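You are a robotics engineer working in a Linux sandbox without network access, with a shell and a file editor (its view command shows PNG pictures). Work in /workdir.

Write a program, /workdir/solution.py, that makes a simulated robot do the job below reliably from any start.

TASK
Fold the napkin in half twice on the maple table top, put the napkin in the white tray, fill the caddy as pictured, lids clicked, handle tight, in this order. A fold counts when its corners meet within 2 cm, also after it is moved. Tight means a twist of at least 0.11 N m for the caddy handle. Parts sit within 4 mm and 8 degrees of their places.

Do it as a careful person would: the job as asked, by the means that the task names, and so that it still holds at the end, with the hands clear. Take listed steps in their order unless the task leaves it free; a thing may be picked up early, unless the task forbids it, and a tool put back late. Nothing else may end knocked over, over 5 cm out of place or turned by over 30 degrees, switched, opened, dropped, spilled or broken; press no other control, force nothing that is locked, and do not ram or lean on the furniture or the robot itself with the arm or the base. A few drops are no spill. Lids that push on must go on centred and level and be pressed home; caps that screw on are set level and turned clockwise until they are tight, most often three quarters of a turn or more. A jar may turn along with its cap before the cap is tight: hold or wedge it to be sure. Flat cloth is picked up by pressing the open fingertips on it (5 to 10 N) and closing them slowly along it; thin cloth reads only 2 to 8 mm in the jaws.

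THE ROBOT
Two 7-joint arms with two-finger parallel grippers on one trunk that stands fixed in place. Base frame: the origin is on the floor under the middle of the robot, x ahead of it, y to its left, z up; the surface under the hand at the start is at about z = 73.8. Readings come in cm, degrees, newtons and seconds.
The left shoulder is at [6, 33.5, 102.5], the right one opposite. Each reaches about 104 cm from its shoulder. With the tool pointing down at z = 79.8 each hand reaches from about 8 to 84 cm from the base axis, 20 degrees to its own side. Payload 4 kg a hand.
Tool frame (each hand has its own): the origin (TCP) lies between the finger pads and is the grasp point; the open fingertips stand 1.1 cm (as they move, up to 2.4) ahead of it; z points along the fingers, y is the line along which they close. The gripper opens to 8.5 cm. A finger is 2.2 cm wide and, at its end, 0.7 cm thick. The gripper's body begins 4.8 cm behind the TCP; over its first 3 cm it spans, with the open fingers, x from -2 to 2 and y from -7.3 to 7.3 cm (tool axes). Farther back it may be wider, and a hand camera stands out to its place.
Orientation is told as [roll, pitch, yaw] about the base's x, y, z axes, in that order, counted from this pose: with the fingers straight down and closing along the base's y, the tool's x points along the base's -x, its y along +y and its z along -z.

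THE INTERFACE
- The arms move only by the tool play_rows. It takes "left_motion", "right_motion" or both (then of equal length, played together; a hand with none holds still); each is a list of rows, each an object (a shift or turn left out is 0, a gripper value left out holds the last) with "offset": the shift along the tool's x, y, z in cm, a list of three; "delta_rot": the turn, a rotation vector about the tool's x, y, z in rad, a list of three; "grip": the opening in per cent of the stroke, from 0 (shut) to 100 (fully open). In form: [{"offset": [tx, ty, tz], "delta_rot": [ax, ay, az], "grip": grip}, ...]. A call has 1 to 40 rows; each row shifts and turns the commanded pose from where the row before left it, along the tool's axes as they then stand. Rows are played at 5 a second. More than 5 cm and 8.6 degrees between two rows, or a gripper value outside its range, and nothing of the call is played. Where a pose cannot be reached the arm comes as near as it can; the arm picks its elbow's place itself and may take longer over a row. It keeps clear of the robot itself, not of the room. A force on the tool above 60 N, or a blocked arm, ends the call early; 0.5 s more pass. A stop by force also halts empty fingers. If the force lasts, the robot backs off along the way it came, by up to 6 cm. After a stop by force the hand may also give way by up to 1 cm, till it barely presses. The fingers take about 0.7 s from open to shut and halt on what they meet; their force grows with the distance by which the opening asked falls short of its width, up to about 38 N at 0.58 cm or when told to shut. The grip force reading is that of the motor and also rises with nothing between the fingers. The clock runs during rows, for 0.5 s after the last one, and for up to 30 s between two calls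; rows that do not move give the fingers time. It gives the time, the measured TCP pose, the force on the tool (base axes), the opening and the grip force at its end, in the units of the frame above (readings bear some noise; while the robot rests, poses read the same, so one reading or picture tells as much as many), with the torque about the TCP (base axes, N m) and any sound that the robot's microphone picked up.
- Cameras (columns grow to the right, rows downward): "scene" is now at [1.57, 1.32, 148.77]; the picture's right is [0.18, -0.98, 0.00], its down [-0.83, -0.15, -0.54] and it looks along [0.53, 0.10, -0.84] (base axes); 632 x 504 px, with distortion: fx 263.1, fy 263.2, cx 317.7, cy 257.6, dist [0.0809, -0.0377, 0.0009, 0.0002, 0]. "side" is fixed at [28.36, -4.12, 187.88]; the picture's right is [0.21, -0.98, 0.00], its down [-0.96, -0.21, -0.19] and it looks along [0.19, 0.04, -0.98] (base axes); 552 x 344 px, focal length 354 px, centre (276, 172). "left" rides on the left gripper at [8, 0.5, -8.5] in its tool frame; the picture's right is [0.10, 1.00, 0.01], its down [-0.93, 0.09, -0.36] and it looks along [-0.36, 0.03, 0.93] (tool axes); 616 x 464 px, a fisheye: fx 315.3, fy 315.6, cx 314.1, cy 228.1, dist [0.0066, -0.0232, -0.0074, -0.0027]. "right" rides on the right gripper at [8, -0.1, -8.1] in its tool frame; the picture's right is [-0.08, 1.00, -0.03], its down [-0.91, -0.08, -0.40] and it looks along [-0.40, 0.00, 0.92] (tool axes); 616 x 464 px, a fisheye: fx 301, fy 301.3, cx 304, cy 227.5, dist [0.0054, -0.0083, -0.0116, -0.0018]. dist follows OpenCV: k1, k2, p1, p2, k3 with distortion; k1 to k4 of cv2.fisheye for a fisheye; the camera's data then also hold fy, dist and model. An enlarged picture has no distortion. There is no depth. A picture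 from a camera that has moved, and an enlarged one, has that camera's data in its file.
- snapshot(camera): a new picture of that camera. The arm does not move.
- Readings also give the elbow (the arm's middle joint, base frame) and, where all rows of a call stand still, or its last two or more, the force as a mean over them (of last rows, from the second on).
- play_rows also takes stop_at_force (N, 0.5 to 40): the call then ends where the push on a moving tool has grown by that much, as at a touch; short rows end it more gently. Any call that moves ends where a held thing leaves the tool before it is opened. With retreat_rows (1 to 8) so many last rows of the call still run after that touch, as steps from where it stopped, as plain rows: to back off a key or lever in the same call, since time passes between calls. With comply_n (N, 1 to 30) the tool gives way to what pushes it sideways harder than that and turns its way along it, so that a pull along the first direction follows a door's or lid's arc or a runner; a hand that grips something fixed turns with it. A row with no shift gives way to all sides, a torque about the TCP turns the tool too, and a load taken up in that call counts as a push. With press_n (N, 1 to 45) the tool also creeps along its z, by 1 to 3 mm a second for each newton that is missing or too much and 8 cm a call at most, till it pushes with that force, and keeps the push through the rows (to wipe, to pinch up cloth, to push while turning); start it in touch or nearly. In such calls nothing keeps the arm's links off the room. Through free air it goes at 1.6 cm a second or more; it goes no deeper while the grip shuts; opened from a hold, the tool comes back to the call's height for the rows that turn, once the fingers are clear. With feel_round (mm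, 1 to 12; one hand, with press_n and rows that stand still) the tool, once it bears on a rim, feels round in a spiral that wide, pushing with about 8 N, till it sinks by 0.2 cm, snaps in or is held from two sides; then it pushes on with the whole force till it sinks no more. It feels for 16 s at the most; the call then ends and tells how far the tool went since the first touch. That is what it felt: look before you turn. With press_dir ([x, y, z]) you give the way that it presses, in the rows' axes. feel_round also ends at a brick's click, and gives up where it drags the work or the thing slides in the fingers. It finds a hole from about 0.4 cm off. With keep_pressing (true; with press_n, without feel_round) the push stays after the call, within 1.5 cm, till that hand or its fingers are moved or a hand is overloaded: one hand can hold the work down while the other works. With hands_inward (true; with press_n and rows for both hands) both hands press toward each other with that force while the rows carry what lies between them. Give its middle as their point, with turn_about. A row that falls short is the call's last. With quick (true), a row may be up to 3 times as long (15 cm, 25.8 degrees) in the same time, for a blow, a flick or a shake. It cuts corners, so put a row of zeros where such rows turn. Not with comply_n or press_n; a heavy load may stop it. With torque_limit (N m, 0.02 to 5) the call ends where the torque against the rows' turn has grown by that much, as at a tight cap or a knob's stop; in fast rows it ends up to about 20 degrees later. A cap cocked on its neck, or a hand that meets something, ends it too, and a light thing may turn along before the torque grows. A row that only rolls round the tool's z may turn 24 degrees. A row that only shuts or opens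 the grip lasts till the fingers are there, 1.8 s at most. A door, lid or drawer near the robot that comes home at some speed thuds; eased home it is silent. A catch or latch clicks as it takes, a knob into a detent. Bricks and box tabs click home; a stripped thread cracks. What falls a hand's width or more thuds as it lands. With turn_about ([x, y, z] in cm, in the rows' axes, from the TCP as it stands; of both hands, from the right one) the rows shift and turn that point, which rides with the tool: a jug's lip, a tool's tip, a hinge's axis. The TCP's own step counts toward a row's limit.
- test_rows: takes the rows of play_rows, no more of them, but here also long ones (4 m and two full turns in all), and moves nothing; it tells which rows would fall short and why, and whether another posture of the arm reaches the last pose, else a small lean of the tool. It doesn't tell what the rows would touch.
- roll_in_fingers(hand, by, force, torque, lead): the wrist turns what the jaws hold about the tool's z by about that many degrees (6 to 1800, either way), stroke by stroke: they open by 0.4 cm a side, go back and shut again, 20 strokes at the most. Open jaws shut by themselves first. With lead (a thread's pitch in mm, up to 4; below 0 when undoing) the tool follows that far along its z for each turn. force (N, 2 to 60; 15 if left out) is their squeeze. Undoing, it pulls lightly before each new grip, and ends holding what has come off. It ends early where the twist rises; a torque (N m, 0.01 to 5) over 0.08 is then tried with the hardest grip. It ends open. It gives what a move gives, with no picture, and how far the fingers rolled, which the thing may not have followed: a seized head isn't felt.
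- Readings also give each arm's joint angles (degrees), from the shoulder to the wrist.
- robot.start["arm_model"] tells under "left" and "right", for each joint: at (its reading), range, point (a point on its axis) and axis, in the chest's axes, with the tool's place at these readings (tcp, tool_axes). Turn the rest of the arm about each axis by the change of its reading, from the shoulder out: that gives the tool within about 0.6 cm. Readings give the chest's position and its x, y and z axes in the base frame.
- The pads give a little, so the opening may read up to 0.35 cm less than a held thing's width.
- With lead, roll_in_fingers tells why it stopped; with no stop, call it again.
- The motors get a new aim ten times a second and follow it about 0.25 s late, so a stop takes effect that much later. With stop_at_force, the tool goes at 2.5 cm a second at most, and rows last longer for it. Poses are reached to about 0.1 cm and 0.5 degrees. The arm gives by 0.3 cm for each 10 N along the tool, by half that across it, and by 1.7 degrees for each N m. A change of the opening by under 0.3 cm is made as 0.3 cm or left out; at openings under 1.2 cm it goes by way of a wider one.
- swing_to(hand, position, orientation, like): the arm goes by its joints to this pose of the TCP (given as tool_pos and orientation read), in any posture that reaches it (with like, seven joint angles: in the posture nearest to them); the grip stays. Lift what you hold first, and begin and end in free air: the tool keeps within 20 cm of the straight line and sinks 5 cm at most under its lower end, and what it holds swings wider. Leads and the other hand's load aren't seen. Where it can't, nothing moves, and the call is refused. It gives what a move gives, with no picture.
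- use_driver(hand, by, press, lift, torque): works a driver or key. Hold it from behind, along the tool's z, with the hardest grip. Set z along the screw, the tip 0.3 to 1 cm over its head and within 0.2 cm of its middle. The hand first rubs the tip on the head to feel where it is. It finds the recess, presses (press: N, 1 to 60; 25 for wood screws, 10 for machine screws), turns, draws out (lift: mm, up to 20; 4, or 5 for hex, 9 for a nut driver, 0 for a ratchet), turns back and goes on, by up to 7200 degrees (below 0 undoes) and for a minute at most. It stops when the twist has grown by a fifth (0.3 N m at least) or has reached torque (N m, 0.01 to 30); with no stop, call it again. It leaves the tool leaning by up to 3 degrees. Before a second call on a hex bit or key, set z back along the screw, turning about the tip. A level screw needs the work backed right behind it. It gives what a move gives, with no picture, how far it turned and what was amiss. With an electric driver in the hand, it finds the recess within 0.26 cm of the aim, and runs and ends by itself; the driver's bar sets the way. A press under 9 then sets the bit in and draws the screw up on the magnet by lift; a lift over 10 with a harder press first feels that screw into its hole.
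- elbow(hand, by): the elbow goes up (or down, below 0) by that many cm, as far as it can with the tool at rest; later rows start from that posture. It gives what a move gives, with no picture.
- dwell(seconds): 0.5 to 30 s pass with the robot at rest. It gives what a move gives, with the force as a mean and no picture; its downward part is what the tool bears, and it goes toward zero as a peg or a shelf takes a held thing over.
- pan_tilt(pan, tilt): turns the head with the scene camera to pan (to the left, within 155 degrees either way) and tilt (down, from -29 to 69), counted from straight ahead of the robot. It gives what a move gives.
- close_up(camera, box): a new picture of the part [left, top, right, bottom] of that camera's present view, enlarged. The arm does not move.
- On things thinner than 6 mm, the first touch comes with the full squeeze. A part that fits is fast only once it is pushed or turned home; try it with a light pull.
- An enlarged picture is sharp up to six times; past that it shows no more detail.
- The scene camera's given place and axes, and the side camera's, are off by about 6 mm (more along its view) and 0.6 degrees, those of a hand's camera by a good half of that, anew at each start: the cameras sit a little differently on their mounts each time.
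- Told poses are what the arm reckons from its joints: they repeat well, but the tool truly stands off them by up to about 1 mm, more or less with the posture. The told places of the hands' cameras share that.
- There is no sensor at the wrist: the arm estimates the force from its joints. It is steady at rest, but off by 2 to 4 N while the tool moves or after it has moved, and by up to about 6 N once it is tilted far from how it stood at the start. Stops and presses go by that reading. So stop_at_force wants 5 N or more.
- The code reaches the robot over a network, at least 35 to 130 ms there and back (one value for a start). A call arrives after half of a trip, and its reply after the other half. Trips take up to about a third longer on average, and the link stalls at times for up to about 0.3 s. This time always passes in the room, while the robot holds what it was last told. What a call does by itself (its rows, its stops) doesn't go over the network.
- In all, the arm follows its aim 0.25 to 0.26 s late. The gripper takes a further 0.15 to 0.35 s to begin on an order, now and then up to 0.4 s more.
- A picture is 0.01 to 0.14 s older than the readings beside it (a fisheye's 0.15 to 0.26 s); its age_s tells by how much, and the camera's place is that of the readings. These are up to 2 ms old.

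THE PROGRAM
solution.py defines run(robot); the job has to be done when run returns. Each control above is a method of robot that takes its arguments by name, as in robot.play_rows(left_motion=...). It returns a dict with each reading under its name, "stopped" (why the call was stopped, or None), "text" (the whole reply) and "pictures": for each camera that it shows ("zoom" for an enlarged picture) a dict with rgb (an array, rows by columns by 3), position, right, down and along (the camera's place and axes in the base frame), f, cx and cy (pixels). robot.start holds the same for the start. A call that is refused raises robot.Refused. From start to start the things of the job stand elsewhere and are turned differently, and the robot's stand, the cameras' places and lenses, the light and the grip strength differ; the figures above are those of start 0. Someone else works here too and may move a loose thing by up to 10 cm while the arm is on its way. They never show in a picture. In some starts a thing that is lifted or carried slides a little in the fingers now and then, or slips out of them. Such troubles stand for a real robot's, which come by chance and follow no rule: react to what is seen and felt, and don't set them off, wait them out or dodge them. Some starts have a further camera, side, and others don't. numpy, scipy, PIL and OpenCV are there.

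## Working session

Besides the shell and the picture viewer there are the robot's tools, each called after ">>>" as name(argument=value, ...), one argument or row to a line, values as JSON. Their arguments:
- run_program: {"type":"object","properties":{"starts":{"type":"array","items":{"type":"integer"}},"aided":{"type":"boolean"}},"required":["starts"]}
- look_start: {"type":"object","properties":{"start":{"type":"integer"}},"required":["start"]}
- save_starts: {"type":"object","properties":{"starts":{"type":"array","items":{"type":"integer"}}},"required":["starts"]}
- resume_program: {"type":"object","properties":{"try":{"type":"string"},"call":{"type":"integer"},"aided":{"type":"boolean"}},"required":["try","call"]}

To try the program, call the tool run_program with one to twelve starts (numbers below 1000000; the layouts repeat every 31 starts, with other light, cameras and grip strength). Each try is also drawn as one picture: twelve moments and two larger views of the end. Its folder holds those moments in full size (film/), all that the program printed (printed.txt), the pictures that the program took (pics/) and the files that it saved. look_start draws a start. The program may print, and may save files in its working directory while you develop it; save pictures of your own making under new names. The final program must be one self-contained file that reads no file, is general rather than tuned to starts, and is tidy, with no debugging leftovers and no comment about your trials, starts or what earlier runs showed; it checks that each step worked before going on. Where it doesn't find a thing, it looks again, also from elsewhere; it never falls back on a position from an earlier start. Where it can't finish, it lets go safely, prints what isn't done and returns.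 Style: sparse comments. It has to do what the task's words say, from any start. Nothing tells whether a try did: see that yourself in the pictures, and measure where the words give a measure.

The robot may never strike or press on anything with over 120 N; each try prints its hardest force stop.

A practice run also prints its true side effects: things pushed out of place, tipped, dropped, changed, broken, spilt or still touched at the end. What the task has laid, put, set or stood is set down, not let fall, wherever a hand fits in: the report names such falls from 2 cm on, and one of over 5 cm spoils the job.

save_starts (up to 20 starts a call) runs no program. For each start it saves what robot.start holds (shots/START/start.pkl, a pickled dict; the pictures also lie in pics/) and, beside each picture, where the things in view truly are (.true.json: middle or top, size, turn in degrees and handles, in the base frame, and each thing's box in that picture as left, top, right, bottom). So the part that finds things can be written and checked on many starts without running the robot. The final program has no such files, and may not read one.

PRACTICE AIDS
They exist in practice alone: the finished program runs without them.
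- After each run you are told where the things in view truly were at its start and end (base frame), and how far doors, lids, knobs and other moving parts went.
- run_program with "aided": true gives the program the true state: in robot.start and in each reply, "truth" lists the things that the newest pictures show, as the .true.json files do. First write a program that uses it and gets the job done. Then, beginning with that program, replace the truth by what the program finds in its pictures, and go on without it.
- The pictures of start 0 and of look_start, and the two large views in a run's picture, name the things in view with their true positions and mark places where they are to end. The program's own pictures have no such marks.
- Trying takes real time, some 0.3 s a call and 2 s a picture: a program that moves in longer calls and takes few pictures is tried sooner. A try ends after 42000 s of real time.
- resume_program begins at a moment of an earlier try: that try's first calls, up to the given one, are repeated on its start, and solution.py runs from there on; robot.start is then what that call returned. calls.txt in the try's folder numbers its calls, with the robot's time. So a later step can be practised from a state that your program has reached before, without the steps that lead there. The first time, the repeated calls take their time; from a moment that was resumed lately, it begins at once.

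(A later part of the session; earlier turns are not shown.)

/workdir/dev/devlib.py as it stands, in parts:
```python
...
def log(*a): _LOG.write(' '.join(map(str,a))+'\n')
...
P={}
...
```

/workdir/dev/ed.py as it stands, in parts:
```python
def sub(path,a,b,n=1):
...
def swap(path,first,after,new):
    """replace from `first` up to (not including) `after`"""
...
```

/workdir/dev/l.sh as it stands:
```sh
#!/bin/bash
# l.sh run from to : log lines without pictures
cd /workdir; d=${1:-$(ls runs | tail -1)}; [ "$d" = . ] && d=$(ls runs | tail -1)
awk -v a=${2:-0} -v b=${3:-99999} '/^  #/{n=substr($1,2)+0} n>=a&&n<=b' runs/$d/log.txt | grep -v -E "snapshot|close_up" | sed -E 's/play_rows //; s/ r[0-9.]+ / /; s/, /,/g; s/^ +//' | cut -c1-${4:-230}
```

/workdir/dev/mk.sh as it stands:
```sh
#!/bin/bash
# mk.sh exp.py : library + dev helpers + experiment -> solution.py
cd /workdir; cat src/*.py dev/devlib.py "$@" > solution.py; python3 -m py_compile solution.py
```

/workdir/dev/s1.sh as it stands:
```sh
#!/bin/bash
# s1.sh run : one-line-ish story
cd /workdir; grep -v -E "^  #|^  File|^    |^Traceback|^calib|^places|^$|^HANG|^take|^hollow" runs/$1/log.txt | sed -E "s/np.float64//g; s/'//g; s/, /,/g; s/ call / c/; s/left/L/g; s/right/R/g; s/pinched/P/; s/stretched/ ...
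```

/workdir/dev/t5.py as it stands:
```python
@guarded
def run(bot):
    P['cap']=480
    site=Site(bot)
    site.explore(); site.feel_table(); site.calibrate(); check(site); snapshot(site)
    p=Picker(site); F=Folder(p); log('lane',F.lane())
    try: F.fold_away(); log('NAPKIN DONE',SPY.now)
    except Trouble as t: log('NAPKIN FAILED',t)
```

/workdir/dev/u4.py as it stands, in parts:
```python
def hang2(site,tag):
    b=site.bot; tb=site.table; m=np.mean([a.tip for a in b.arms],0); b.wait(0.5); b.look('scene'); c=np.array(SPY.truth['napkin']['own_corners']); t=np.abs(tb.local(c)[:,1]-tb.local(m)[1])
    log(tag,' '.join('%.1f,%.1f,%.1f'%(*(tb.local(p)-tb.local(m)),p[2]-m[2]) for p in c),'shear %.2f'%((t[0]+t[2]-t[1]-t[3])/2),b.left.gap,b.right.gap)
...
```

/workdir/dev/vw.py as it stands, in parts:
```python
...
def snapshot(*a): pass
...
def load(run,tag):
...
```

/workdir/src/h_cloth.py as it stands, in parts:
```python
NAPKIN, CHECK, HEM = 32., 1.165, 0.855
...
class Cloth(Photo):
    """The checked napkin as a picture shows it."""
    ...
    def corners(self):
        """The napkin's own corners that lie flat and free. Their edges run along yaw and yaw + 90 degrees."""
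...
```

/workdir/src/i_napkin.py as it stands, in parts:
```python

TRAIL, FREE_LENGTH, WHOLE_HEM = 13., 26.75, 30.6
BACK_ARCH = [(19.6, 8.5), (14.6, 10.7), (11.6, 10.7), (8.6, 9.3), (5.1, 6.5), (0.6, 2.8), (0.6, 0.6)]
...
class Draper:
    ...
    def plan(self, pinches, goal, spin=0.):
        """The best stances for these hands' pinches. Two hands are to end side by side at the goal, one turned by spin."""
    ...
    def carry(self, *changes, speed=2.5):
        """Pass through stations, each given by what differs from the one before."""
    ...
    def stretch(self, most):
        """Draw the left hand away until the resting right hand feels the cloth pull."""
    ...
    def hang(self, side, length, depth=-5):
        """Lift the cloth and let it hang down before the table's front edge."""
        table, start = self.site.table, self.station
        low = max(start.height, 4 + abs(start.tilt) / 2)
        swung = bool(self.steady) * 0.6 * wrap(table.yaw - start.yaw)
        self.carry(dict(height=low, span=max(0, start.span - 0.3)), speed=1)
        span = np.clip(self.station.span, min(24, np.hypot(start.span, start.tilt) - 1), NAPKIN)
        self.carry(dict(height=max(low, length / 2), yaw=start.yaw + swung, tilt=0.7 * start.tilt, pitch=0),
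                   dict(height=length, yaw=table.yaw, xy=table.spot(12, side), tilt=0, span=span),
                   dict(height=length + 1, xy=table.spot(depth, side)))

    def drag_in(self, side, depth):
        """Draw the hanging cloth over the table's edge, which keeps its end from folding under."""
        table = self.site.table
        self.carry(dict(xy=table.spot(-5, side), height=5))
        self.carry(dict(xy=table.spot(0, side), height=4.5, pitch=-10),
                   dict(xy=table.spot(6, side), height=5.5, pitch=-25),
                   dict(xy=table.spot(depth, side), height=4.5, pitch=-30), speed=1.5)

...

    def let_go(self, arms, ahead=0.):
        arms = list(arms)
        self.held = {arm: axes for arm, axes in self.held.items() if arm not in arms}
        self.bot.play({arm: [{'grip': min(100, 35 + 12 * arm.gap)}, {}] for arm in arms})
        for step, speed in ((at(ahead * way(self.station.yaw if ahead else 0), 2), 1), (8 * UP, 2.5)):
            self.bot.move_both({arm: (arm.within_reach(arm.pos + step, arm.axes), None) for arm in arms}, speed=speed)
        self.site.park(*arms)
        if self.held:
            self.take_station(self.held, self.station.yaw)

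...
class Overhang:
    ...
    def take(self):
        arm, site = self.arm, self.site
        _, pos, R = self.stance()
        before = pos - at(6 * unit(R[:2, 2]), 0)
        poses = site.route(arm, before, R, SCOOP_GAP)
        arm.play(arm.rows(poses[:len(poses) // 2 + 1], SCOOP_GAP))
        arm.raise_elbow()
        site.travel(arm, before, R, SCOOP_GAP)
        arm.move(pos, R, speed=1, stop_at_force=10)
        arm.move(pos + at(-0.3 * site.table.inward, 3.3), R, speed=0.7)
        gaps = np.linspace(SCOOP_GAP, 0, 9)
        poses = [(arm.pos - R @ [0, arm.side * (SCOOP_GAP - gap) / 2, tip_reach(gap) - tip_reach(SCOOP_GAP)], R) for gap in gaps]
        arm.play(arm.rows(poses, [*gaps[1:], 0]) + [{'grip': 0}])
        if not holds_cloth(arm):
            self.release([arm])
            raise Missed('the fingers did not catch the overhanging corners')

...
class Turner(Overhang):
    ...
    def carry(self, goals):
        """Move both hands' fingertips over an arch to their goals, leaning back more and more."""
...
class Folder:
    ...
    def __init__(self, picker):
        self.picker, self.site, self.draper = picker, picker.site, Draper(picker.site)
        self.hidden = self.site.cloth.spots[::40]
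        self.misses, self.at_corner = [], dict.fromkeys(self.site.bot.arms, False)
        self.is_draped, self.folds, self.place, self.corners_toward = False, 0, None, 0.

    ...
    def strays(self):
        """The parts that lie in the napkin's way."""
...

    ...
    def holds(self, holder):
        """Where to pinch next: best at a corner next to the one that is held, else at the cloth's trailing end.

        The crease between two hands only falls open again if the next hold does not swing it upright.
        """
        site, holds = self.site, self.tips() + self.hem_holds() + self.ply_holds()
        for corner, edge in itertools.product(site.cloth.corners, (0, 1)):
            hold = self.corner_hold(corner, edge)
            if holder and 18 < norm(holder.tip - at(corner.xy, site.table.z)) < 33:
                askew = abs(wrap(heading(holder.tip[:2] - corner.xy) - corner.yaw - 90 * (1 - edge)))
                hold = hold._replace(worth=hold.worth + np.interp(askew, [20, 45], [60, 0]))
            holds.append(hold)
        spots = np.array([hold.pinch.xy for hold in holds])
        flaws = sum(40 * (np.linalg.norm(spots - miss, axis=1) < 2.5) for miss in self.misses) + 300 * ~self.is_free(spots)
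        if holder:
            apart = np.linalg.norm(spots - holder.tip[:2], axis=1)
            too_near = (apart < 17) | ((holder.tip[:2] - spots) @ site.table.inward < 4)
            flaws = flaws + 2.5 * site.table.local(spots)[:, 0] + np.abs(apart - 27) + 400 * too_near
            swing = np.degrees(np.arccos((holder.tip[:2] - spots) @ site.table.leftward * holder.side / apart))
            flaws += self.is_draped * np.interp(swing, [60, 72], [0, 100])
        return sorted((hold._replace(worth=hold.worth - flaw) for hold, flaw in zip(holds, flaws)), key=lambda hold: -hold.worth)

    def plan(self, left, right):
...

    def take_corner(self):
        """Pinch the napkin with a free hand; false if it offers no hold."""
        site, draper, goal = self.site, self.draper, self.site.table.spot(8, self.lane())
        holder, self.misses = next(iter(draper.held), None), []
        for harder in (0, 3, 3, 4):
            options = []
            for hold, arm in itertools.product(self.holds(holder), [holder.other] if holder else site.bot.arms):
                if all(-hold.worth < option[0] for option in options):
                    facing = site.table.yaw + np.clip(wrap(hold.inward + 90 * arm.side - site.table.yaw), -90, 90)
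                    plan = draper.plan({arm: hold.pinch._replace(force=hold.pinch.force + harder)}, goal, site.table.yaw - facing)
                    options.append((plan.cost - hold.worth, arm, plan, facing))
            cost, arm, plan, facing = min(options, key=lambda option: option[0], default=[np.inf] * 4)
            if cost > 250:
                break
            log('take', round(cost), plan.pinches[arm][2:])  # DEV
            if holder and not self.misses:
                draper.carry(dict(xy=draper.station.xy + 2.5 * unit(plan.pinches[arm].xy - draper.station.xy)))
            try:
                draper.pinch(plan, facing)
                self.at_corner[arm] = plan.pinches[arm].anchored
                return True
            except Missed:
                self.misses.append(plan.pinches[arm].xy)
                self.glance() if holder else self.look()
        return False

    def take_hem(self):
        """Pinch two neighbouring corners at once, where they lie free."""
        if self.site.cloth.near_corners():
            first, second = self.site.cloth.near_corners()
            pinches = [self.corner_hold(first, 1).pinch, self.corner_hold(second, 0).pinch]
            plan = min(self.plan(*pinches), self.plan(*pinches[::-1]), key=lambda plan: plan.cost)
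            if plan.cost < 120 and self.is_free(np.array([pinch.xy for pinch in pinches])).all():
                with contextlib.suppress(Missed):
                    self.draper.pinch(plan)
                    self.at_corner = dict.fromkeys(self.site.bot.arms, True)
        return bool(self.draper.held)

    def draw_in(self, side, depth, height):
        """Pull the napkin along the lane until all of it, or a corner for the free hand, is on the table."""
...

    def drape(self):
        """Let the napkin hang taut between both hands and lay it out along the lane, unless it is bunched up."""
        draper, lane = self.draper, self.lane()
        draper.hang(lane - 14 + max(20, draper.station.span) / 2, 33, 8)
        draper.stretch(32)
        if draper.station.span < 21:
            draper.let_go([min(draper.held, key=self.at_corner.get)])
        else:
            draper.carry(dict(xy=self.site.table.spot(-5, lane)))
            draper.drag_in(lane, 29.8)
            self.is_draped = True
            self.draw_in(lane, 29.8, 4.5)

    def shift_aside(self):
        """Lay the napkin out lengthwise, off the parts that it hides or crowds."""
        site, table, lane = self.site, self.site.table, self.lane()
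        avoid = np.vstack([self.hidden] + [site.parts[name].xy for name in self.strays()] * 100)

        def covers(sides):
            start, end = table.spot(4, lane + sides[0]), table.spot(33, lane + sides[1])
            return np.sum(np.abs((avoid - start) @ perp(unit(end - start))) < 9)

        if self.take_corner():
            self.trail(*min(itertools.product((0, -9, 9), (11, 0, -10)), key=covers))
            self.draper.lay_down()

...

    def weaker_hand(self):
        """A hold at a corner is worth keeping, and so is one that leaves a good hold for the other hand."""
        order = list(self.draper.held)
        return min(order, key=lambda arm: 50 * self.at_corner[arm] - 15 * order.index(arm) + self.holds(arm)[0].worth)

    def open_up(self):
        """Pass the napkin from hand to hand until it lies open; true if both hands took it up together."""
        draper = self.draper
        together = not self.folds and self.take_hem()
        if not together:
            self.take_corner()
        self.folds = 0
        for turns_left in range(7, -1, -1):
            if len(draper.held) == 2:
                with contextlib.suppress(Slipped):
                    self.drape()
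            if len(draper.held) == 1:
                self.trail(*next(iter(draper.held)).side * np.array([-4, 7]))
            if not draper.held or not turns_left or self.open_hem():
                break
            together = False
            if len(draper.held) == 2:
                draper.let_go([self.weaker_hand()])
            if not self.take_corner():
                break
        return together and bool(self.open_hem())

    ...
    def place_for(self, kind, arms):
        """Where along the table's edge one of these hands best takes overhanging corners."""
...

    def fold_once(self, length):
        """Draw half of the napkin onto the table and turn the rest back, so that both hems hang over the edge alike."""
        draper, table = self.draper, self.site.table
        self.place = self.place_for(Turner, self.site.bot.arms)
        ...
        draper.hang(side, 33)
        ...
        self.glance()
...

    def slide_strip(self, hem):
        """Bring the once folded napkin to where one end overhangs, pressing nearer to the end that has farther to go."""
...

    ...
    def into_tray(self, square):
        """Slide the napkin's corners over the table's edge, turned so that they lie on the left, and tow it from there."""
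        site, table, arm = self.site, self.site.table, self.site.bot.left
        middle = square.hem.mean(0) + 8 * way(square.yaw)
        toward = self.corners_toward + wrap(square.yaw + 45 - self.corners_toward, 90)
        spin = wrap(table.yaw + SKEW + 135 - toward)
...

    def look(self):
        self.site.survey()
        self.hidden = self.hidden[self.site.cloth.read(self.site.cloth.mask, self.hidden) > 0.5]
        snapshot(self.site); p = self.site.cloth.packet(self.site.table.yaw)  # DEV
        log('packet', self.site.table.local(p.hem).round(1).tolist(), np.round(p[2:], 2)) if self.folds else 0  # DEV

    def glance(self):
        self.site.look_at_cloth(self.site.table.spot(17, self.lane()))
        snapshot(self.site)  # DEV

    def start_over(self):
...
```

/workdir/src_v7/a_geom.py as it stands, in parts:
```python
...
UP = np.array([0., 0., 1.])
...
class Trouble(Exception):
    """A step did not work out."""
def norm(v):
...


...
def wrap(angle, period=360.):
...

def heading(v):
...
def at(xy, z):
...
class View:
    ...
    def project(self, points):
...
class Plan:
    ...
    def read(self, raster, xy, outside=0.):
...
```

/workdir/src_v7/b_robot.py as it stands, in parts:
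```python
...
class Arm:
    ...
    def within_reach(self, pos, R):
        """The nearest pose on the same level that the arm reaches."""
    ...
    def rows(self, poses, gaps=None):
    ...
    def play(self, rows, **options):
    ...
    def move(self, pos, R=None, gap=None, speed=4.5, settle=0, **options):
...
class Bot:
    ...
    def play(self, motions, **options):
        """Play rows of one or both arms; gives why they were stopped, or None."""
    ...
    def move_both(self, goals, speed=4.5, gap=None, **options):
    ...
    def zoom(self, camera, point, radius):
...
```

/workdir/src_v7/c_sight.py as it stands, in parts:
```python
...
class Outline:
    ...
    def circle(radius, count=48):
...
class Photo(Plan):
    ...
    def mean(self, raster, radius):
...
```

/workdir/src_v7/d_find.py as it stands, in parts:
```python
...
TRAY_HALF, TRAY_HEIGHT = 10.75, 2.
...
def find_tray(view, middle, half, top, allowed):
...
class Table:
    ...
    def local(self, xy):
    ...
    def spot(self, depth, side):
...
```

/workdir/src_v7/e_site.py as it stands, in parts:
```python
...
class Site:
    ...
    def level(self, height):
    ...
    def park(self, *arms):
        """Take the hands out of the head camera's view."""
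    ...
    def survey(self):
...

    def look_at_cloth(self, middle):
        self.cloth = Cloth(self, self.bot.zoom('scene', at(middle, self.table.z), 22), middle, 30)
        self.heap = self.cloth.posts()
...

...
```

View /workdir/pics/m.png

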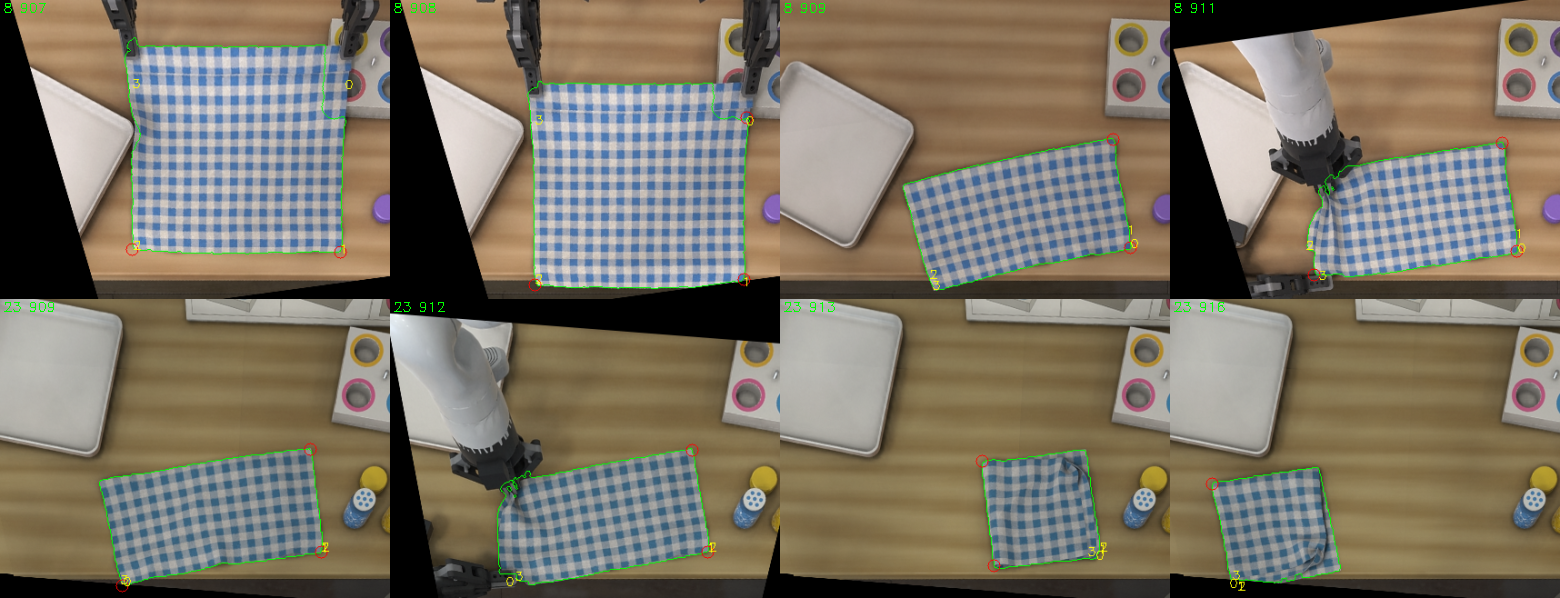

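```bash
cd /workdir && cat > /tmp/z.py <<'EOF'
import sys
exec(open('dev/vw.py').read())
ims=[]
for a in sys.argv[1:]:
    run,tag,s,t,r=a.split(':'); site,tr=load(run,int(tag)); v=site.cloth.view; tb=site.table
    p=at(tb.spot(float(s),float(t)),tb.z); c=v.project(p); k=norm(v.project(p+at(tb.leftward,0))-c)*float(r)
    M=np.array([[200/k,0,200-c[0]*200/k],[0,200/k,200-c[1]*200/k]]); im=cv2.warpAffine(v.rgb,M,(400,400),flags=cv2.INTER_CUBIC)
    for i,q in enumerate(tr['own_corners']):
        x=(M@np.r_[v.project(q),1]).astype(int); cv2.circle(im,tuple(x.tolist()),2,(255,0,0),-1); cv2.putText(im,str(i),tuple((x+3).tolist()),0,0.4,(255,255,0))
    ims.append(im)
while len(ims)%4 and len(ims)>4: ims.append(ims[0]*0)
cv2.imwrite('pics/m.png',np.vstack([np.hstack(ims[i:i+4]) for i in range(0,len(ims),4)])[:,:,::-1])
EOF
cp /tmp/z.py dev/z.py; python3 dev/z.py 102_start23:11:0:60:7 102_start23:12:0:60:7 102_start23:13:6:34:9 101_start29:17:0:55:7; dev/l.sh 102_start23 171 184 250
```

```text
#171  t327.4 L [27.73,32.15,86.85] [49.8,-6.9,-167.1] F[-0.9,0.4,-0.7] g5.96 j[-48,34,4,135,-42,60,73] 
#172  t329.7 L [24.19,21.8,75.3] [74.1,0.1,-173.3] F[-1.3,-3.6,1.4] g5.96 j[-62,82,-10,134,-52,41,111] 
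#173 {'stop_at_force': 10} t331.0 L [24.25,21.31,75.23] [74.0,0.3,-172.9] F[-2.3,0.1,-0.3] g5.96 j[-62,82,-11,135,-53,40,112] stopped in row 2 (left hand): the force on the tool changed by as much as was asked; the commanded pose now lies on the row'
#174  t333.8 L [24.63,15.96,78.48] [75.9,-0.4,-173.4] F[0.0,0.1,-3.1] g5.96 j[-61,86,-22,142,-66,29,119] 
#175  t336.5 L [24.44,17.29,75.75] [75.1,-0.2,-173.3] F[-1.1,-1.0,0.7] g0.17 j[-62,88,-18,138,-62,31,118] 
#176  t337.4 L [25.28,17.31,76.55] [75.1,-0.2,-173.4] F[-1.4,-1.3,-3.0] g0.17 j[-61,86,-19,138,-62,32,116] 
#177  t342.0 R [39.36,17.19,85.97] [0.1,0.0,-173.1] F[1.8,-0.5,-1.1] g4.68 j[46,51,-21,65,18,67,-61] 
#178  t343.1 R [39.29,17.12,82.97] [0.1,0.0,-173.2] F[-1.2,0.1,-0.5] g4.68 j[47,53,-20,67,18,63,-61] 
#179  t344.6 R [39.26,17.25,77.53] [-0.3,0.0,-173.1] F[-0.3,-0.1,-0.3] g4.68 j[47,57,-19,70,19,56,-62] 
#180 {'press_n': 10} t348.0 R [39.66,15.39,77.4] [-0.6,0.4,-173.0] F[-0.8,4.9,8.6] g0.4 j[45,55,-19,74,19,53,-61] 
pull 0.6
NAP 12 call 181 0.49 -2.1,62.2,1.5 3.1,31.2,0.3 3.2,31.0,0.0 -1.4,60.8,1.1 near [1.6 0.4 0.4 1.6] spread 31.7
arc 11 [[-23.0,22.0],[-27.0,-7.0]]
#182  t356.0 L [27.53,-12.75,78.38] [-24.2,21.1,-177.8] F[0.1,0.4,1.6] g0.17 j[94,61,32,72,-3,71,-78] R [42.66,-11.28,77.85] [-26.3,-6.8,-172.1] F[-1.6,1.8,-1.9] g0.17 j[-14,51,-40,110,6,31,-13] 
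over 1.5,33.2,2.7 3.0,31.0,0.3 3.2,30.9,0.0 2.4,33.7,1.8 g 0.17 0.17 call 183
#184  t357.5 L [27.51,-12.76,78.4] [-23.9,21.0,-177.7] F[1.3,0.9,2.0] g1.47 j[94,61,32,72,-3,71,-78] R [42.68,-11.29,77.87] [-26.3,-6.7,-172.1] F[-1.0,1.3,-1.0] g1.47 j[-14,51,-40,110,6,31,-13] 
```

View /workdir/pics/m.png

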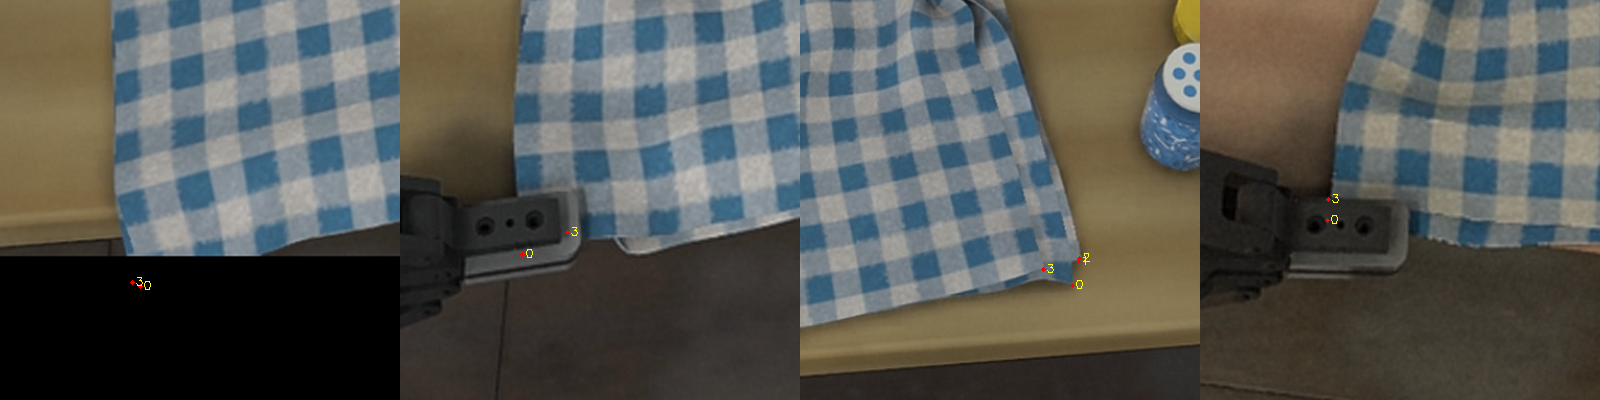

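```bash
cd /workdir && cat > /tmp/e.py <<'EOF'
exec(open('dev/ed.py').read())
sub('i','''        span = np.clip(self.station.span, min(24, np.hypot(start.span, start.tilt) - 1), NAPKIN)''',
'''        apart = np.hypot(start.span, start.tilt)
        span = min(NAPKIN, max(self.station.span, min(24, apart - 1), apart - 4))''')
swap('i','''    def drag_in(self''','''    def let_go(self, arms''','''    def drag_in(self, side, depth, height=4.5):
        """Draw the hanging cloth over the table's edge, which keeps its end from folding under."""
        table = self.site.table
        self.carry(dict(xy=table.spot(-5, side), height=height + 0.5))
        self.carry(dict(xy=table.spot(0, side), height=height, pitch=-10),
                   dict(xy=table.spot(6, side), height=height + 1, pitch=-25),
                   dict(xy=table.spot(depth, side), height=height, pitch=-30), speed=1.5)

    def drop_hem(self):
        """Open the outer fingers only, so that the hem falls over the table's edge and cannot tuck under."""
        bot, inward, gaps = self.bot, at(self.site.table.inward, 0), np.linspace(1, 4, 4)
        self.held = {}
        bot.play({arm: arm.rows([(arm.pos - inward * gap / 2, arm.axes) for gap in gaps], gaps) for arm in bot.arms})
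        bot.move_both({arm: (arm.within_reach(arm.pos + 8 * UP, arm.axes), None) for arm in bot.arms}, speed=2)

''')
sub('i','''        arm.move(pos, R, speed=1, stop_at_force=10)
''','''        if all(arm.move(pos, R, speed=1, stop_at_force=force) for force in (10, 15, 20)):
            arm.move(before, R, speed=1)
            raise Trouble('the hand met something on its way beneath the corners')
''')
sub('i','''        self.misses, self.at_corner = [], dict.fromkeys(self.site.bot.arms, False)''','''        self.misses, self.at_corner, self.drapes = [], {}, {}''')
swap('i','''            if holder and 18 < norm''','''            holds.append(hold)''','''            if holder:
                apart = norm(holder.tip - at(corner.xy, site.table.z))
                askew = abs(wrap(heading(holder.tip[:2] - corner.xy) - corner.yaw - 90 * (1 - edge)))
                gain = np.interp(apart, [16, 24, 30, 33, 35], [0, 50, 90, 90, 0]) * np.interp(askew, [20, 45], [1, 0])
                hold = hold._replace(worth=hold.worth + gain)
''')
sub('i','''                self.at_corner[arm] = plan.pinches[arm].anchored
''','''                self.note(plan)
''')
sub('i','''                    self.at_corner = dict.fromkeys(self.site.bot.arms, True)
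''','''                    self.note(plan)
''')
sub('i','''    def take_corner(self):''','''    def note(self, plan):
        for arm, pinch in plan.pinches.items():
            self.at_corner[arm], self.drapes[arm] = pinch.anchored, 0

    def take_corner(self):''')
swap('i','''    def drape(self)''','''    def shift_aside(''','''    def drape(self, widest, depth):
        """Let the napkin hang taut between both hands and lay it out along the lane, unless it is bunched up."""
        draper, lane = self.draper, self.lane()
        draper.hang(lane - 14 + np.clip(draper.station.span, 20, 28) / 2, 33, 8)
        draper.stretch(widest)
        if draper.station.span < 21:
            draper.let_go([min(draper.held, key=self.at_corner.get)])
            return
        excess = max(0, draper.station.span - NAPKIN)
        depth, height = depth - 0.3 * excess, 4.5 + 0.8 * excess
        draper.carry(dict(xy=self.site.table.spot(-5, lane)))
        draper.drag_in(lane, depth, height)
        self.is_draped, self.drapes = True, {arm: count + 1 for arm, count in self.drapes.items()}
        self.draw_in(lane, depth, height)

''')
swap('i','''    def weaker_hand(self)''','''    def open_up(''','''    def free_one_hand(self):
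        """Keep a hold at a corner, or one that leaves the other hand a good hold; but the cloth twists up in an old one."""
        draper = self.draper
        weaker = min(draper.held, key=lambda arm: self.holds(arm)[0].worth + 40 * self.at_corner[arm]
                     + np.interp(self.drapes[arm], [1, 2, 3], [0, 15, -500]))
        if draper.station.span > NAPKIN:
            draper.carry(dict(span=NAPKIN - 2, height=draper.station.height - 0.4 * (draper.station.span - NAPKIN)))
        draper.let_go([weaker])

''')
sub('i','''                draper.let_go([self.weaker_hand()])''','''                self.free_one_hand()''')
sub('i','''                    self.drape()''','''                    self.drape(*((NAPKIN, 29.8) if together else (41, 25)))''')
swap('i','''    def fold_once(self''','''    def slide_strip(''','''    def turn_back(self, side, depth):
        """Draw the napkin in this far and carry its hem back to the table's edge; gives how far in the fold then lies."""
        draper, table = self.draper, self.site.table
        draper.hang(side, 33)
        draper.drag_in(side, depth)
        self.glance()
        corners(self.site, 'half')  # DEV
        depths, sides = table.local(self.site.cloth.spots).T
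        sides = np.clip(sides[np.abs(depths - 3) < 2] - side, -17, 17)
        side += np.clip((sides.min(initial=0) + sides.max(initial=0)) / 2, -1, 1)
        draper.carry(*(dict(xy=table.spot(inward, side), height=height, pitch=-10) for inward, height in BACK_ARCH), speed=1.5)
        self.glance()
        corners(self.site, 'down')  # DEV
        depths, sides = table.local(self.site.cloth.spots).T
        log('fold at', np.array([depths[np.abs(sides - side - k) < 1].max(initial=0) for k in range(-10, 11, 5)]))  # DEV
        return np.median([depths[np.abs(sides - side - offset) < 1].max(initial=0) for offset in range(-10, 11, 5)])

    def fold_once(self, length):
        """Fold the napkin so that both hems hang over the table's edge alike, and try again while they would not."""
        table, depth = self.site.table, length - 3
        self.place = self.place_for(Turner, self.site.bot.arms)
        side = table.local(self.place.corner + NAPKIN / 2 * self.place.frame[0])[1]
        for _ in range(3):
            amiss = self.turn_back(side, depth) - FOLD_DEPTH
            if abs(amiss) < 0.6 or P.get('once', 1):
                break
            depth -= np.clip(1.5 * amiss, -1.5, 1.5)
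        self.draper.drop_hem()
        self.folds = 1
        corners(self.site, 'opened')  # DEV
        self.slide_strip(np.array([table.spot(-5.3, side + end * NAPKIN / 2) for end in (1, -1)]))

''')
sub('i','TRAIL, FREE_LENGTH, WHOLE_HEM = 13., 26.75, 30.6','TRAIL, FREE_LENGTH, WHOLE_HEM, FOLD_DEPTH = 13., 26.75, 30.6, 12.2')
swap('i','''    def look(self):''','''        snapshot(self.site); p =''','''    def look(self):
        site = self.site
        if self.folds:
            site.park()
            site.look_at_cloth(site.table.spot(12, self.lane()), 32)
            site.look_at_cloth(site.cloth.spots.mean(0), 17)
        else:
            site.survey()
        self.hidden = self.hidden[site.cloth.read(site.cloth.mask, self.hidden) > 0.5]
''')
sub('e','''    def look_at_cloth(self, middle):
        self.cloth = Cloth(self, self.bot.zoom('scene', at(middle, self.table.z), 22), middle, 30)''','''    def look_at_tray(self):
        view = self.bot.zoom('scene', at(self.tray.xy, self.table.z), 26)
        self.tray = find_tray(view, self.tray.xy, 28, self.level(TRAY_HEIGHT), self.table.in_view) or self.tray

    def look_at_cloth(self, middle, radius=22):
        self.cloth = Cloth(self, self.bot.zoom('scene', at(middle, self.table.z), radius), middle, radius + 8)''')
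sub('i','''        site, table, arm = self.site, self.site.table, self.site.bot.left
''','''        site, table, arm = self.site, self.site.table, self.site.bot.left
        site.look_at_tray()
''')
EOF
python3 /tmp/e.py; sed -i "s/P\['cap'\]=480/P['cap']=520/" dev/t5.py; dev/mk.sh dev/t5.py; cat > dev/s2.sh <<'EOF'
#!/bin/bash
# s2.sh n [width] : compact stories of the last n runs
cd /workdir; for d in $(ls runs | tail -${1:-1}); do echo == $d; dev/s1.sh $d 140 | sed -E 's/strays[^|]*\|//g; s/CHECK[^|]*\|//; s/\|  (half|over)[^|]*//g; s/\|  down[^|]*//g; s/\|slide [LR] [0-9]\b//g; s/ -?[0-9.]+,[0-9.]+,-?[0-9.]+ -?[0-9.]+,[0-9.]+,-?[0-9.]+ -?[0-9.]+,[0-9.]+,-?[0-9.]+ -?[0-9.]+,[0-9.]+,-?[0-9.]+ near/ near/g; s/ c[0-9]+ / /g; s/str [0-9.]+ -> ([0-9.]+) pull ([-0-9.]+) [0-9]/str \1\/\2/g; s/[][()]//g; s/  +/ /g' | cut -c1-${2:-2400}; done; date
EOF
chmod +x dev/s2.sh
```

```text
(no output)
```

>>> run_program(
  starts=[19,17,10,8,3,12],
  aided=true,
)

```text
start 19: the program ran to its end; ended at 549 s after 249 calls; force stops 0; side effects: none; picture: runs/103_start19/film.png
truly, at the start (base frame, cm): napkin middle [70.9, 3.8, 75.0], its own corners [[67.7, 14.3, 73.1], [67.5, 6.3, 73.1], [66.0, -1.9, 76.1], [66.6, 7.0, 73.1]], 22% lying open; maple table top top [84.7, 39.8, 73.1], turned -94.0 degrees; tray top [69.4, 33.7, 73.5], turned -78.0 degrees; sprinkle caddy middle [75.4, -19.9, 74.9], turned -97.0 degrees; pink sprinkle shaker middle [70.1, -40.0, 76.1], turned 92.0 degrees; blue sprinkle shaker middle [60.2, -25.9, 76.1], turned -126.0 degrees; yellow sprinkle shaker middle [82.4, -38.8, 76.1], turned -117.0 degrees; purple sprinkle shaker middle [66.1, -35.7, 76.1], turned -124.0 degrees; pink shaker lid middle [50.4, -16.9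, 73.8], turned 169.0 degrees; blue shaker lid middle [56.4, -34.6, 73.8], turned 111.0 degrees; yellow shaker lid middle [75.4, -30.2, 73.8], turned 133.0 degrees; purple shaker lid middle [63.3, -0.3, 73.8], turned 169.0 degrees; caddy handle middle [62.9, -14.0, 74.5], turned -71.0 degrees; white tray middle [69.4, 33.7, 74.1], turned -78.0 degrees
truly, at the end (base frame, cm): napkin middle [70.3, 2.0, 73.9], its own corners [[66.8, 22.0, 73.1], [63.7, 2.4, 73.6], [67.0, -17.8, 73.1], [71.2, 3.6, 73.1]], 29% lying open; maple table top top [84.7, 39.8, 73.1], turned -94.0 degrees; tray top [69.4, 33.7, 73.5], turned -78.0 degrees; sprinkle caddy middle [75.4, -19.9, 74.9], turned -97.0 degrees; pink sprinkle shaker middle [70.1, -40.0, 76.1], turned 92.0 degrees; blue sprinkle shaker middle [60.2, -25.9, 76.1], turned -126.0 degrees; yellow sprinkle shaker middle [82.4, -38.8, 76.1], turned -117.0 degrees; purple sprinkle shaker middle [66.1, -35.7, 76.1], turned -124.0 degrees; pink shaker lid middle [50.4, -16.9, 73.8], turned 169.0 degrees; blue shaker lid middle [56.4, -34.6, 73.8], turned 111.0 degrees; yellow shaker lid middle [75.4, -30.2, 73.8], turned 133.0 degrees; purple shaker lid middle [51.5, -30.8, 73.8], turned -123.0 degrees; caddy handle middle [55.3, -22.2, 74.4], turned -34.0 degrees; white pack middle [60.0, 51.9, 74.1], turned -96.0 degrees

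start 17: the program ran to its end; ended at 520 s after 294 calls; force stops 0; side effects: none; picture: runs/103_start17/film.png
truly, at the start (base frame, cm): napkin middle [57.1, 2.0, 76.0], its own corners [[47.2, 8.8, 75.3], [51.8, 3.3, 74.3], [69.9, -3.5, 74.9], [53.5, 3.7, 75.6]], 24% lying open; maple table top top [67.6, 37.4, 74.3], turned -90.0 degrees; tray top [53.9, 24.6, 74.7], turned -81.0 degrees; sprinkle caddy middle [62.5, -21.9, 76.1], turned 179.0 degrees; pink sprinkle shaker middle [43.7, -6.3, 77.3], turned -77.0 degrees; blue sprinkle shaker middle [50.3, -26.5, 77.3], turned -151.0 degrees; yellow sprinkle shaker middle [36.4, -38.7, 77.3], turned -73.0 degrees; purple sprinkle shaker middle [47.3, -12.1, 77.3], turned -29.0 degrees; pink shaker lid middle [44.8, -36.2, 75.0], turned -97.0 degrees; blue shaker lid middle [55.1, -37.4, 75.0], turned -106.0 degrees; yellow shaker lid middle [61.0, -34.9, 75.0], turned -29.0 degrees; purple shaker lid middle [43.2, -25.1, 75.0], turned -111.0 degrees; caddy handle middle [70.9, -40.4, 75.7], turned 50.0 degrees; white tray middle [53.9, 24.6, 75.3], turned -81.0 degrees
truly, at the end (base frame, cm): napkin middle [39.9, -8.0, 74.6], its own corners [[31.0, -1.9, 74.7], [31.4, -2.6, 74.3], [30.8, -3.0, 74.4], [30.5, -2.0, 74.5]], 27% lying open; maple table top top [67.6, 37.4, 74.3], turned -90.0 degrees; tray top [53.9, 24.6, 74.7], turned -81.0 degrees; sprinkle caddy middle [63.0, -22.1, 76.1], turned 179.0 degrees; pink sprinkle shaker middle [67.7, -34.2, 77.3], turned -148.0 degrees; blue sprinkle shaker middle [52.7, -27.8, 77.3], turned -180.0 degrees; yellow sprinkle shaker middle [36.4, -38.7, 77.3], turned -73.0 degrees; purple sprinkle shaker middle [49.6, -40.1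, 77.3], turned -59.0 degrees; pink shaker lid middle [44.8, -36.2, 75.0], turned -97.0 degrees; blue shaker lid middle [55.1, -37.4, 75.0], turned -106.0 degrees; yellow shaker lid middle [61.0, -34.9, 75.0], turned -29.0 degrees; purple shaker lid middle [39.6, -29.9, 75.0], turned -111.0 degrees; caddy handle middle [70.9, -40.4, 75.7], turned 50.0 degrees; white pack middle [43.9, 49.2, 75.3], turned -53.0 degrees; pink pack middle [46.0, 58.4, 75.3], turned -88.0 degrees; pink pretzel box left front ear middle [43.5, 72.4, 74.4], turned to -0.0 degrees (shut 90.0, open 0.0)
truly, parts that move: pink pretzel box left front ear turns from 90 (shut) to 0 (open) degrees: -0 at the start, -0 to -0 on the way, -0 at the end

start 10: the program ran to its end; ended at 592 s after 271 calls; force stops 0; side effects: none; picture: runs/103_start10/film.png
truly, at the start (base frame, cm): napkin middle [68.8, -8.8, 75.2], its own corners [[61.9, 1.9, 75.1], [64.6, -6.7, 73.2], [78.7, -19.7, 73.2], [65.1, -6.8, 75.2]], 23% lying open; maple table top top [83.1, 25.6, 73.2], turned -96.0 degrees; tray top [60.8, 21.1, 73.6], turned -92.0 degrees; sprinkle caddy middle [69.2, -35.9, 75.0], turned -104.0 degrees; pink sprinkle shaker middle [61.4, -45.9, 76.2], turned -124.0 degrees; blue sprinkle shaker middle [56.6, -35.7, 76.2], turned 127.0 degrees; yellow sprinkle shaker middle [75.1, -51.6, 76.2], turned 141.0 degrees; purple sprinkle shaker middle [54.7, -18.9, 76.2], turned 3.0 degrees; pink shaker lid middle [59.6, -29.8, 73.9], turned -126.0 degrees; blue shaker lid middle [47.3, -36.3, 73.9], turned 156.0 degrees; yellow shaker lid middle [44.3, -48.3, 73.9], turned -97.0 degrees; purple shaker lid middle [56.1, -50.3, 73.9], turned 48.0 degrees; caddy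 handle middle [66.8, -53.4, 74.6], turned -138.0 degrees; white tray middle [60.8, 21.1, 74.2], turned -92.0 degrees
truly, at the end (base frame, cm): napkin middle [62.8, -9.9, 73.3], its own corners [[71.2, -26.9, 74.2], [45.4, -23.8, 73.8], [49.3, 8.1, 73.5], [75.2, 4.7, 74.2]], 89% lying open; maple table top top [83.1, 25.6, 73.2], turned -96.0 degrees; tray top [60.8, 21.1, 73.6], turned -92.0 degrees; sprinkle caddy middle [69.2, -35.9, 75.0], turned -104.0 degrees; pink sprinkle shaker middle [61.4, -45.9, 76.2], turned -124.0 degrees; blue sprinkle shaker middle [56.6, -35.7, 76.2], turned 127.0 degrees; yellow sprinkle shaker middle [75.1, -51.6, 76.2], turned 141.0 degrees; purple sprinkle shaker middle [50.6, -44.0, 76.2], turned -23.0 degrees; pink shaker lid middle [59.9, -29.9, 73.9], turned -129.0 degrees; blue shaker lid middle [47.3, -36.3, 73.9], turned 156.0 degrees; yellow shaker lid middle [44.3, -48.3, 73.9], turned -97.0 degrees; purple shaker lid middle [56.1, -50.3, 73.9], turned 48.0 degrees; caddy handle middle [66.8, -53.4, 74.6], turned -138.0 degrees; white pack middle [58.4, 43.1, 74.2], turned -96.0 degrees; pink pack middle [63.8, 48.8, 74.2], turned -94.0 degrees
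truly, parts that move: pink pretzel box left front ear turns from 90 (shut) to 0 (open) degrees: -0 at the start, -0 to -0 on the way, -0 at the end

start 8: the program ran to its end; ended at 568 s after 264 calls; force stops 0; side effects: none; picture: runs/103_start8/film.png
truly, at the start (base frame, cm): napkin middle [54.6, 7.7, 77.0], its own corners [[47.2, 18.5, 76.5], [49.5, 10.0, 75.0], [65.7, 3.3, 75.3], [50.2, 8.1, 75.3]], 23% lying open; maple table top top [63.7, 44.2, 75.0], turned -88.0 degrees; tray top [46.8, 33.1, 75.4], turned -117.0 degrees; sprinkle caddy middle [61.5, -16.3, 76.8], turned -91.0 degrees; pink sprinkle shaker middle [61.3, -26.6, 78.0], turned -22.0 degrees; blue sprinkle shaker middle [47.3, -5.0, 78.0], turned -82.0 degrees; yellow sprinkle shaker middle [71.0, -30.0, 78.0], turned 100.0 degrees; purple sprinkle shaker middle [48.6, -21.4, 78.0], turned -10.0 degrees; pink shaker lid middle [36.7, -8.8, 75.7], turned -121.0 degrees; blue shaker lid middle [49.1, -34.4, 75.7], turned -72.0 degrees; yellow shaker lid middle [41.0, -36.4, 75.7], turned -53.0 degrees; purple shaker lid middle [40.7, -19.4, 75.7], turned -165.0 degrees; caddy handle middle [41.0, -26.6, 76.4], turned 49.0 degrees; white tray middle [46.8, 33.1, 76.0], turned -117.0 degrees
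truly, at the end (base frame, cm): napkin middle [49.7, 1.6, 75.5], its own corners [[54.8, -10.5, 77.9], [39.6, -17.3, 75.0], [31.6, 13.7, 75.0], [56.0, 20.2, 75.3]], 78% lying open; maple table top top [63.7, 44.2, 75.0], turned -88.0 degrees; tray top [46.8, 33.1, 75.4], turned -117.0 degrees; sprinkle caddy middle [61.5, -16.3, 76.8], turned -91.0 degrees; pink sprinkle shaker middle [61.3, -26.6, 78.0], turned -22.0 degrees; blue sprinkle shaker middle [56.5, -32.8, 78.0], turned -111.0 degrees; yellow sprinkle shaker middle [71.0, -30.0, 78.0], turned 100.0 degrees; purple sprinkle shaker middle [48.6, -21.4, 78.0], turned -10.0 degrees; pink shaker lid middle [64.6, -32.6, 75.7], turned -179.0 degrees; blue shaker lid middle [49.1, -34.4, 75.7], turned -72.0 degrees; yellow shaker lid middle [41.0, -36.4, 75.7], turned -53.0 degrees; purple shaker lid middle [40.7, -19.4, 75.7], turned -165.0 degrees; caddy handle middle [41.0, -26.6, 76.4], turned 49.0 degrees; pink pack middle [41.3, 64.5, 76.0], turned -86.0 degrees; white pack middle [42.2, 57.1, 76.0], turned -59.0 degrees; pink pretzel box left front ear middle [38.4, 78.4, 75.1], turned to -0.0 degrees (shut 90.0, open 0.0)
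truly, parts that move: pink pretzel box left front ear turns from 90 (shut) to 0 (open) degrees: -0 at the start, -0 to -0 on the way, -0 at the end

start 3: the program ran to its end; ended at 535 s after 266 calls; force stops 0; side effects: none; picture: runs/103_start3/film.png
truly, at the start (base frame, cm): napkin middle [58.1, 0.8, 75.1], its own corners [[53.9, 13.7, 74.1], [52.5, 1.8, 73.2], [67.8, -8.3, 73.2], [54.8, 3.0, 77.9]], 24% lying open; maple table top top [60.5, 39.5, 73.1], turned -84.0 degrees; tray top [45.6, 26.8, 73.5], turned -98.0 degrees; sprinkle caddy middle [62.2, -24.9, 74.9], turned -109.0 degrees; pink sprinkle shaker middle [52.4, -41.8, 76.1], turned 84.0 degrees; blue sprinkle shaker middle [38.2, -26.3, 76.1], turned -55.0 degrees; yellow sprinkle shaker middle [57.4, -40.4, 76.1], turned 12.0 degrees; purple sprinkle shaker middle [42.0, -17.4, 76.1], turned 0.0 degrees; pink shaker lid middle [48.3, -31.7, 73.8], turned 136.0 degrees; blue shaker lid middle [45.0, -25.3, 73.8], turned 21.0 degrees; yellow shaker lid middle [43.3, -40.2, 73.8], turned -39.0 degrees; purple shaker lid middle [48.6, -19.1, 73.8], turned -50.0 degrees; caddy handle middle [69.2, -36.0, 74.5], turned 47.0 degrees; white tray middle [45.6, 26.8, 74.1], turned -98.0 degrees; caddy leaflet middle [81.6, -6.2, 86.4], turned -86.0 degrees; blue pack middle [51.2, 44.2, 74.2], turned -21.0 degrees
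truly, at the end (base frame, cm): napkin middle [38.1, -6.4, 73.7], its own corners [[28.6, 0.3, 72.9], [27.9, -0.4, 73.6], [29.1, -1.1, 73.4], [43.9, -11.3, 75.8]], 26% lying open; maple table top top [60.5, 39.5, 73.1], turned -84.0 degrees; tray top [45.6, 26.8, 73.5], turned -98.0 degrees; sprinkle caddy middle [62.2, -24.9, 74.9], turned -109.0 degrees; pink sprinkle shaker middle [52.4, -41.8, 76.1], turned 84.0 degrees; blue sprinkle shaker middle [38.2, -26.3, 76.1], turned -55.0 degrees; yellow sprinkle shaker middle [57.4, -40.4, 76.1], turned 12.0 degrees; purple sprinkle shaker middle [40.8, -32.9, 76.1], turned -39.0 degrees; pink shaker lid middle [48.3, -31.7, 73.8], turned 136.0 degrees; blue shaker lid middle [45.0, -25.3, 73.8], turned 21.0 degrees; yellow shaker lid middle [43.3, -40.2, 73.8], turned -39.0 degrees; purple shaker lid middle [55.0, -34.3, 73.8], turned 6.0 degrees; caddy handle middle [69.2, -36.0, 74.5], turned 47.0 degrees; white pack middle [32.5, 51.8, 74.2], turned -96.0 degrees; pink pack middle [36.6, 57.9, 74.2], turned -82.0 degrees; brown pack middle [49.0, 59.3, 74.2], turned -86.0 degrees

start 12: the program ran to its end; ended at 529 s after 255 calls; force stops 0; side effects: none; picture: runs/103_start12/film.png
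truly, at the start (base frame, cm): napkin middle [60.8, 19.6, 77.0], its own corners [[55.5, 32.3, 77.2], [55.8, 21.4, 74.9], [70.3, 8.2, 76.9], [55.5, 24.1, 77.3]], 23% lying open; maple table top top [63.3, 58.2, 74.8], turned -84.0 degrees; tray top [52.5, 42.8, 75.2], turned -91.0 degrees; sprinkle caddy middle [64.3, -6.5, 76.6], turned -101.0 degrees; pink sprinkle shaker middle [48.3, -6.1, 77.8], turned -70.0 degrees; blue sprinkle shaker middle [42.8, -18.5, 77.8], turned -139.0 degrees; yellow sprinkle shaker middle [50.1, 3.6, 77.8], turned 167.0 degrees; purple sprinkle shaker middle [53.1, -11.7, 77.8], turned -133.0 degrees; pink shaker lid middle [46.1, 9.1, 75.5], turned -165.0 degrees; blue shaker lid middle [42.8, -1.0, 75.5], turned -75.0 degrees; yellow shaker lid middle [42.0, -9.2, 75.5], turned -93.0 degrees; purple shaker lid middle [65.4, -19.2, 75.5], turned -77.0 degrees; caddy handle middle [52.0, -23.2, 76.2], turned -102.0 degrees; white tray middle [52.5, 42.8, 75.8], turned -91.0 degrees; caddy leaflet middle [86.6, 12.1, 88.1], turned -71.0 degrees
truly, at the end (base frame, cm): napkin middle [39.7, 18.5, 75.1], its own corners [[30.5, 23.5, 75.2], [30.8, 24.1, 74.9], [30.3, 23.8, 74.7], [30.2, 23.6, 74.6]], 26% lying open; maple table top top [63.3, 58.2, 74.8], turned -84.0 degrees; tray top [52.5, 42.8, 75.2], turned -91.0 degrees; sprinkle caddy middle [64.3, -6.5, 76.6], turned -101.0 degrees; pink sprinkle shaker middle [47.9, -14.8, 77.8], turned -44.0 degrees; blue sprinkle shaker middle [42.8, -18.5, 77.8], turned -139.0 degrees; yellow sprinkle shaker middle [72.3, -18.2, 77.8], turned 143.0 degrees; purple sprinkle shaker middle [53.1, -11.7, 77.8], turned -133.0 degrees; pink shaker lid middle [59.1, -17.6, 75.5], turned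 172.0 degrees; blue shaker lid middle [42.8, -23.5, 75.5], turned -48.0 degrees; yellow shaker lid middle [42.0, -9.2, 75.5], turned -93.0 degrees; purple shaker lid middle [65.4, -19.2, 75.5], turned -77.0 degrees; caddy handle middle [52.0, -23.2, 76.2], turned -102.0 degrees; white pack middle [37.4, 67.8, 75.9], turned -101.0 degrees; pink pack middle [39.4, 76.6, 75.9], turned -82.0 degrees; pink pretzel box left front ear middle [35.3, 90.2, 74.9], turned to -0.0 degrees (shut 90.0, open 0.0)
truly, parts that move: pink pretzel box left front ear turns from 90 (shut) to 0 (open) degrees: -0 at the start, -0 to -0 on the way, -0 at the end
```

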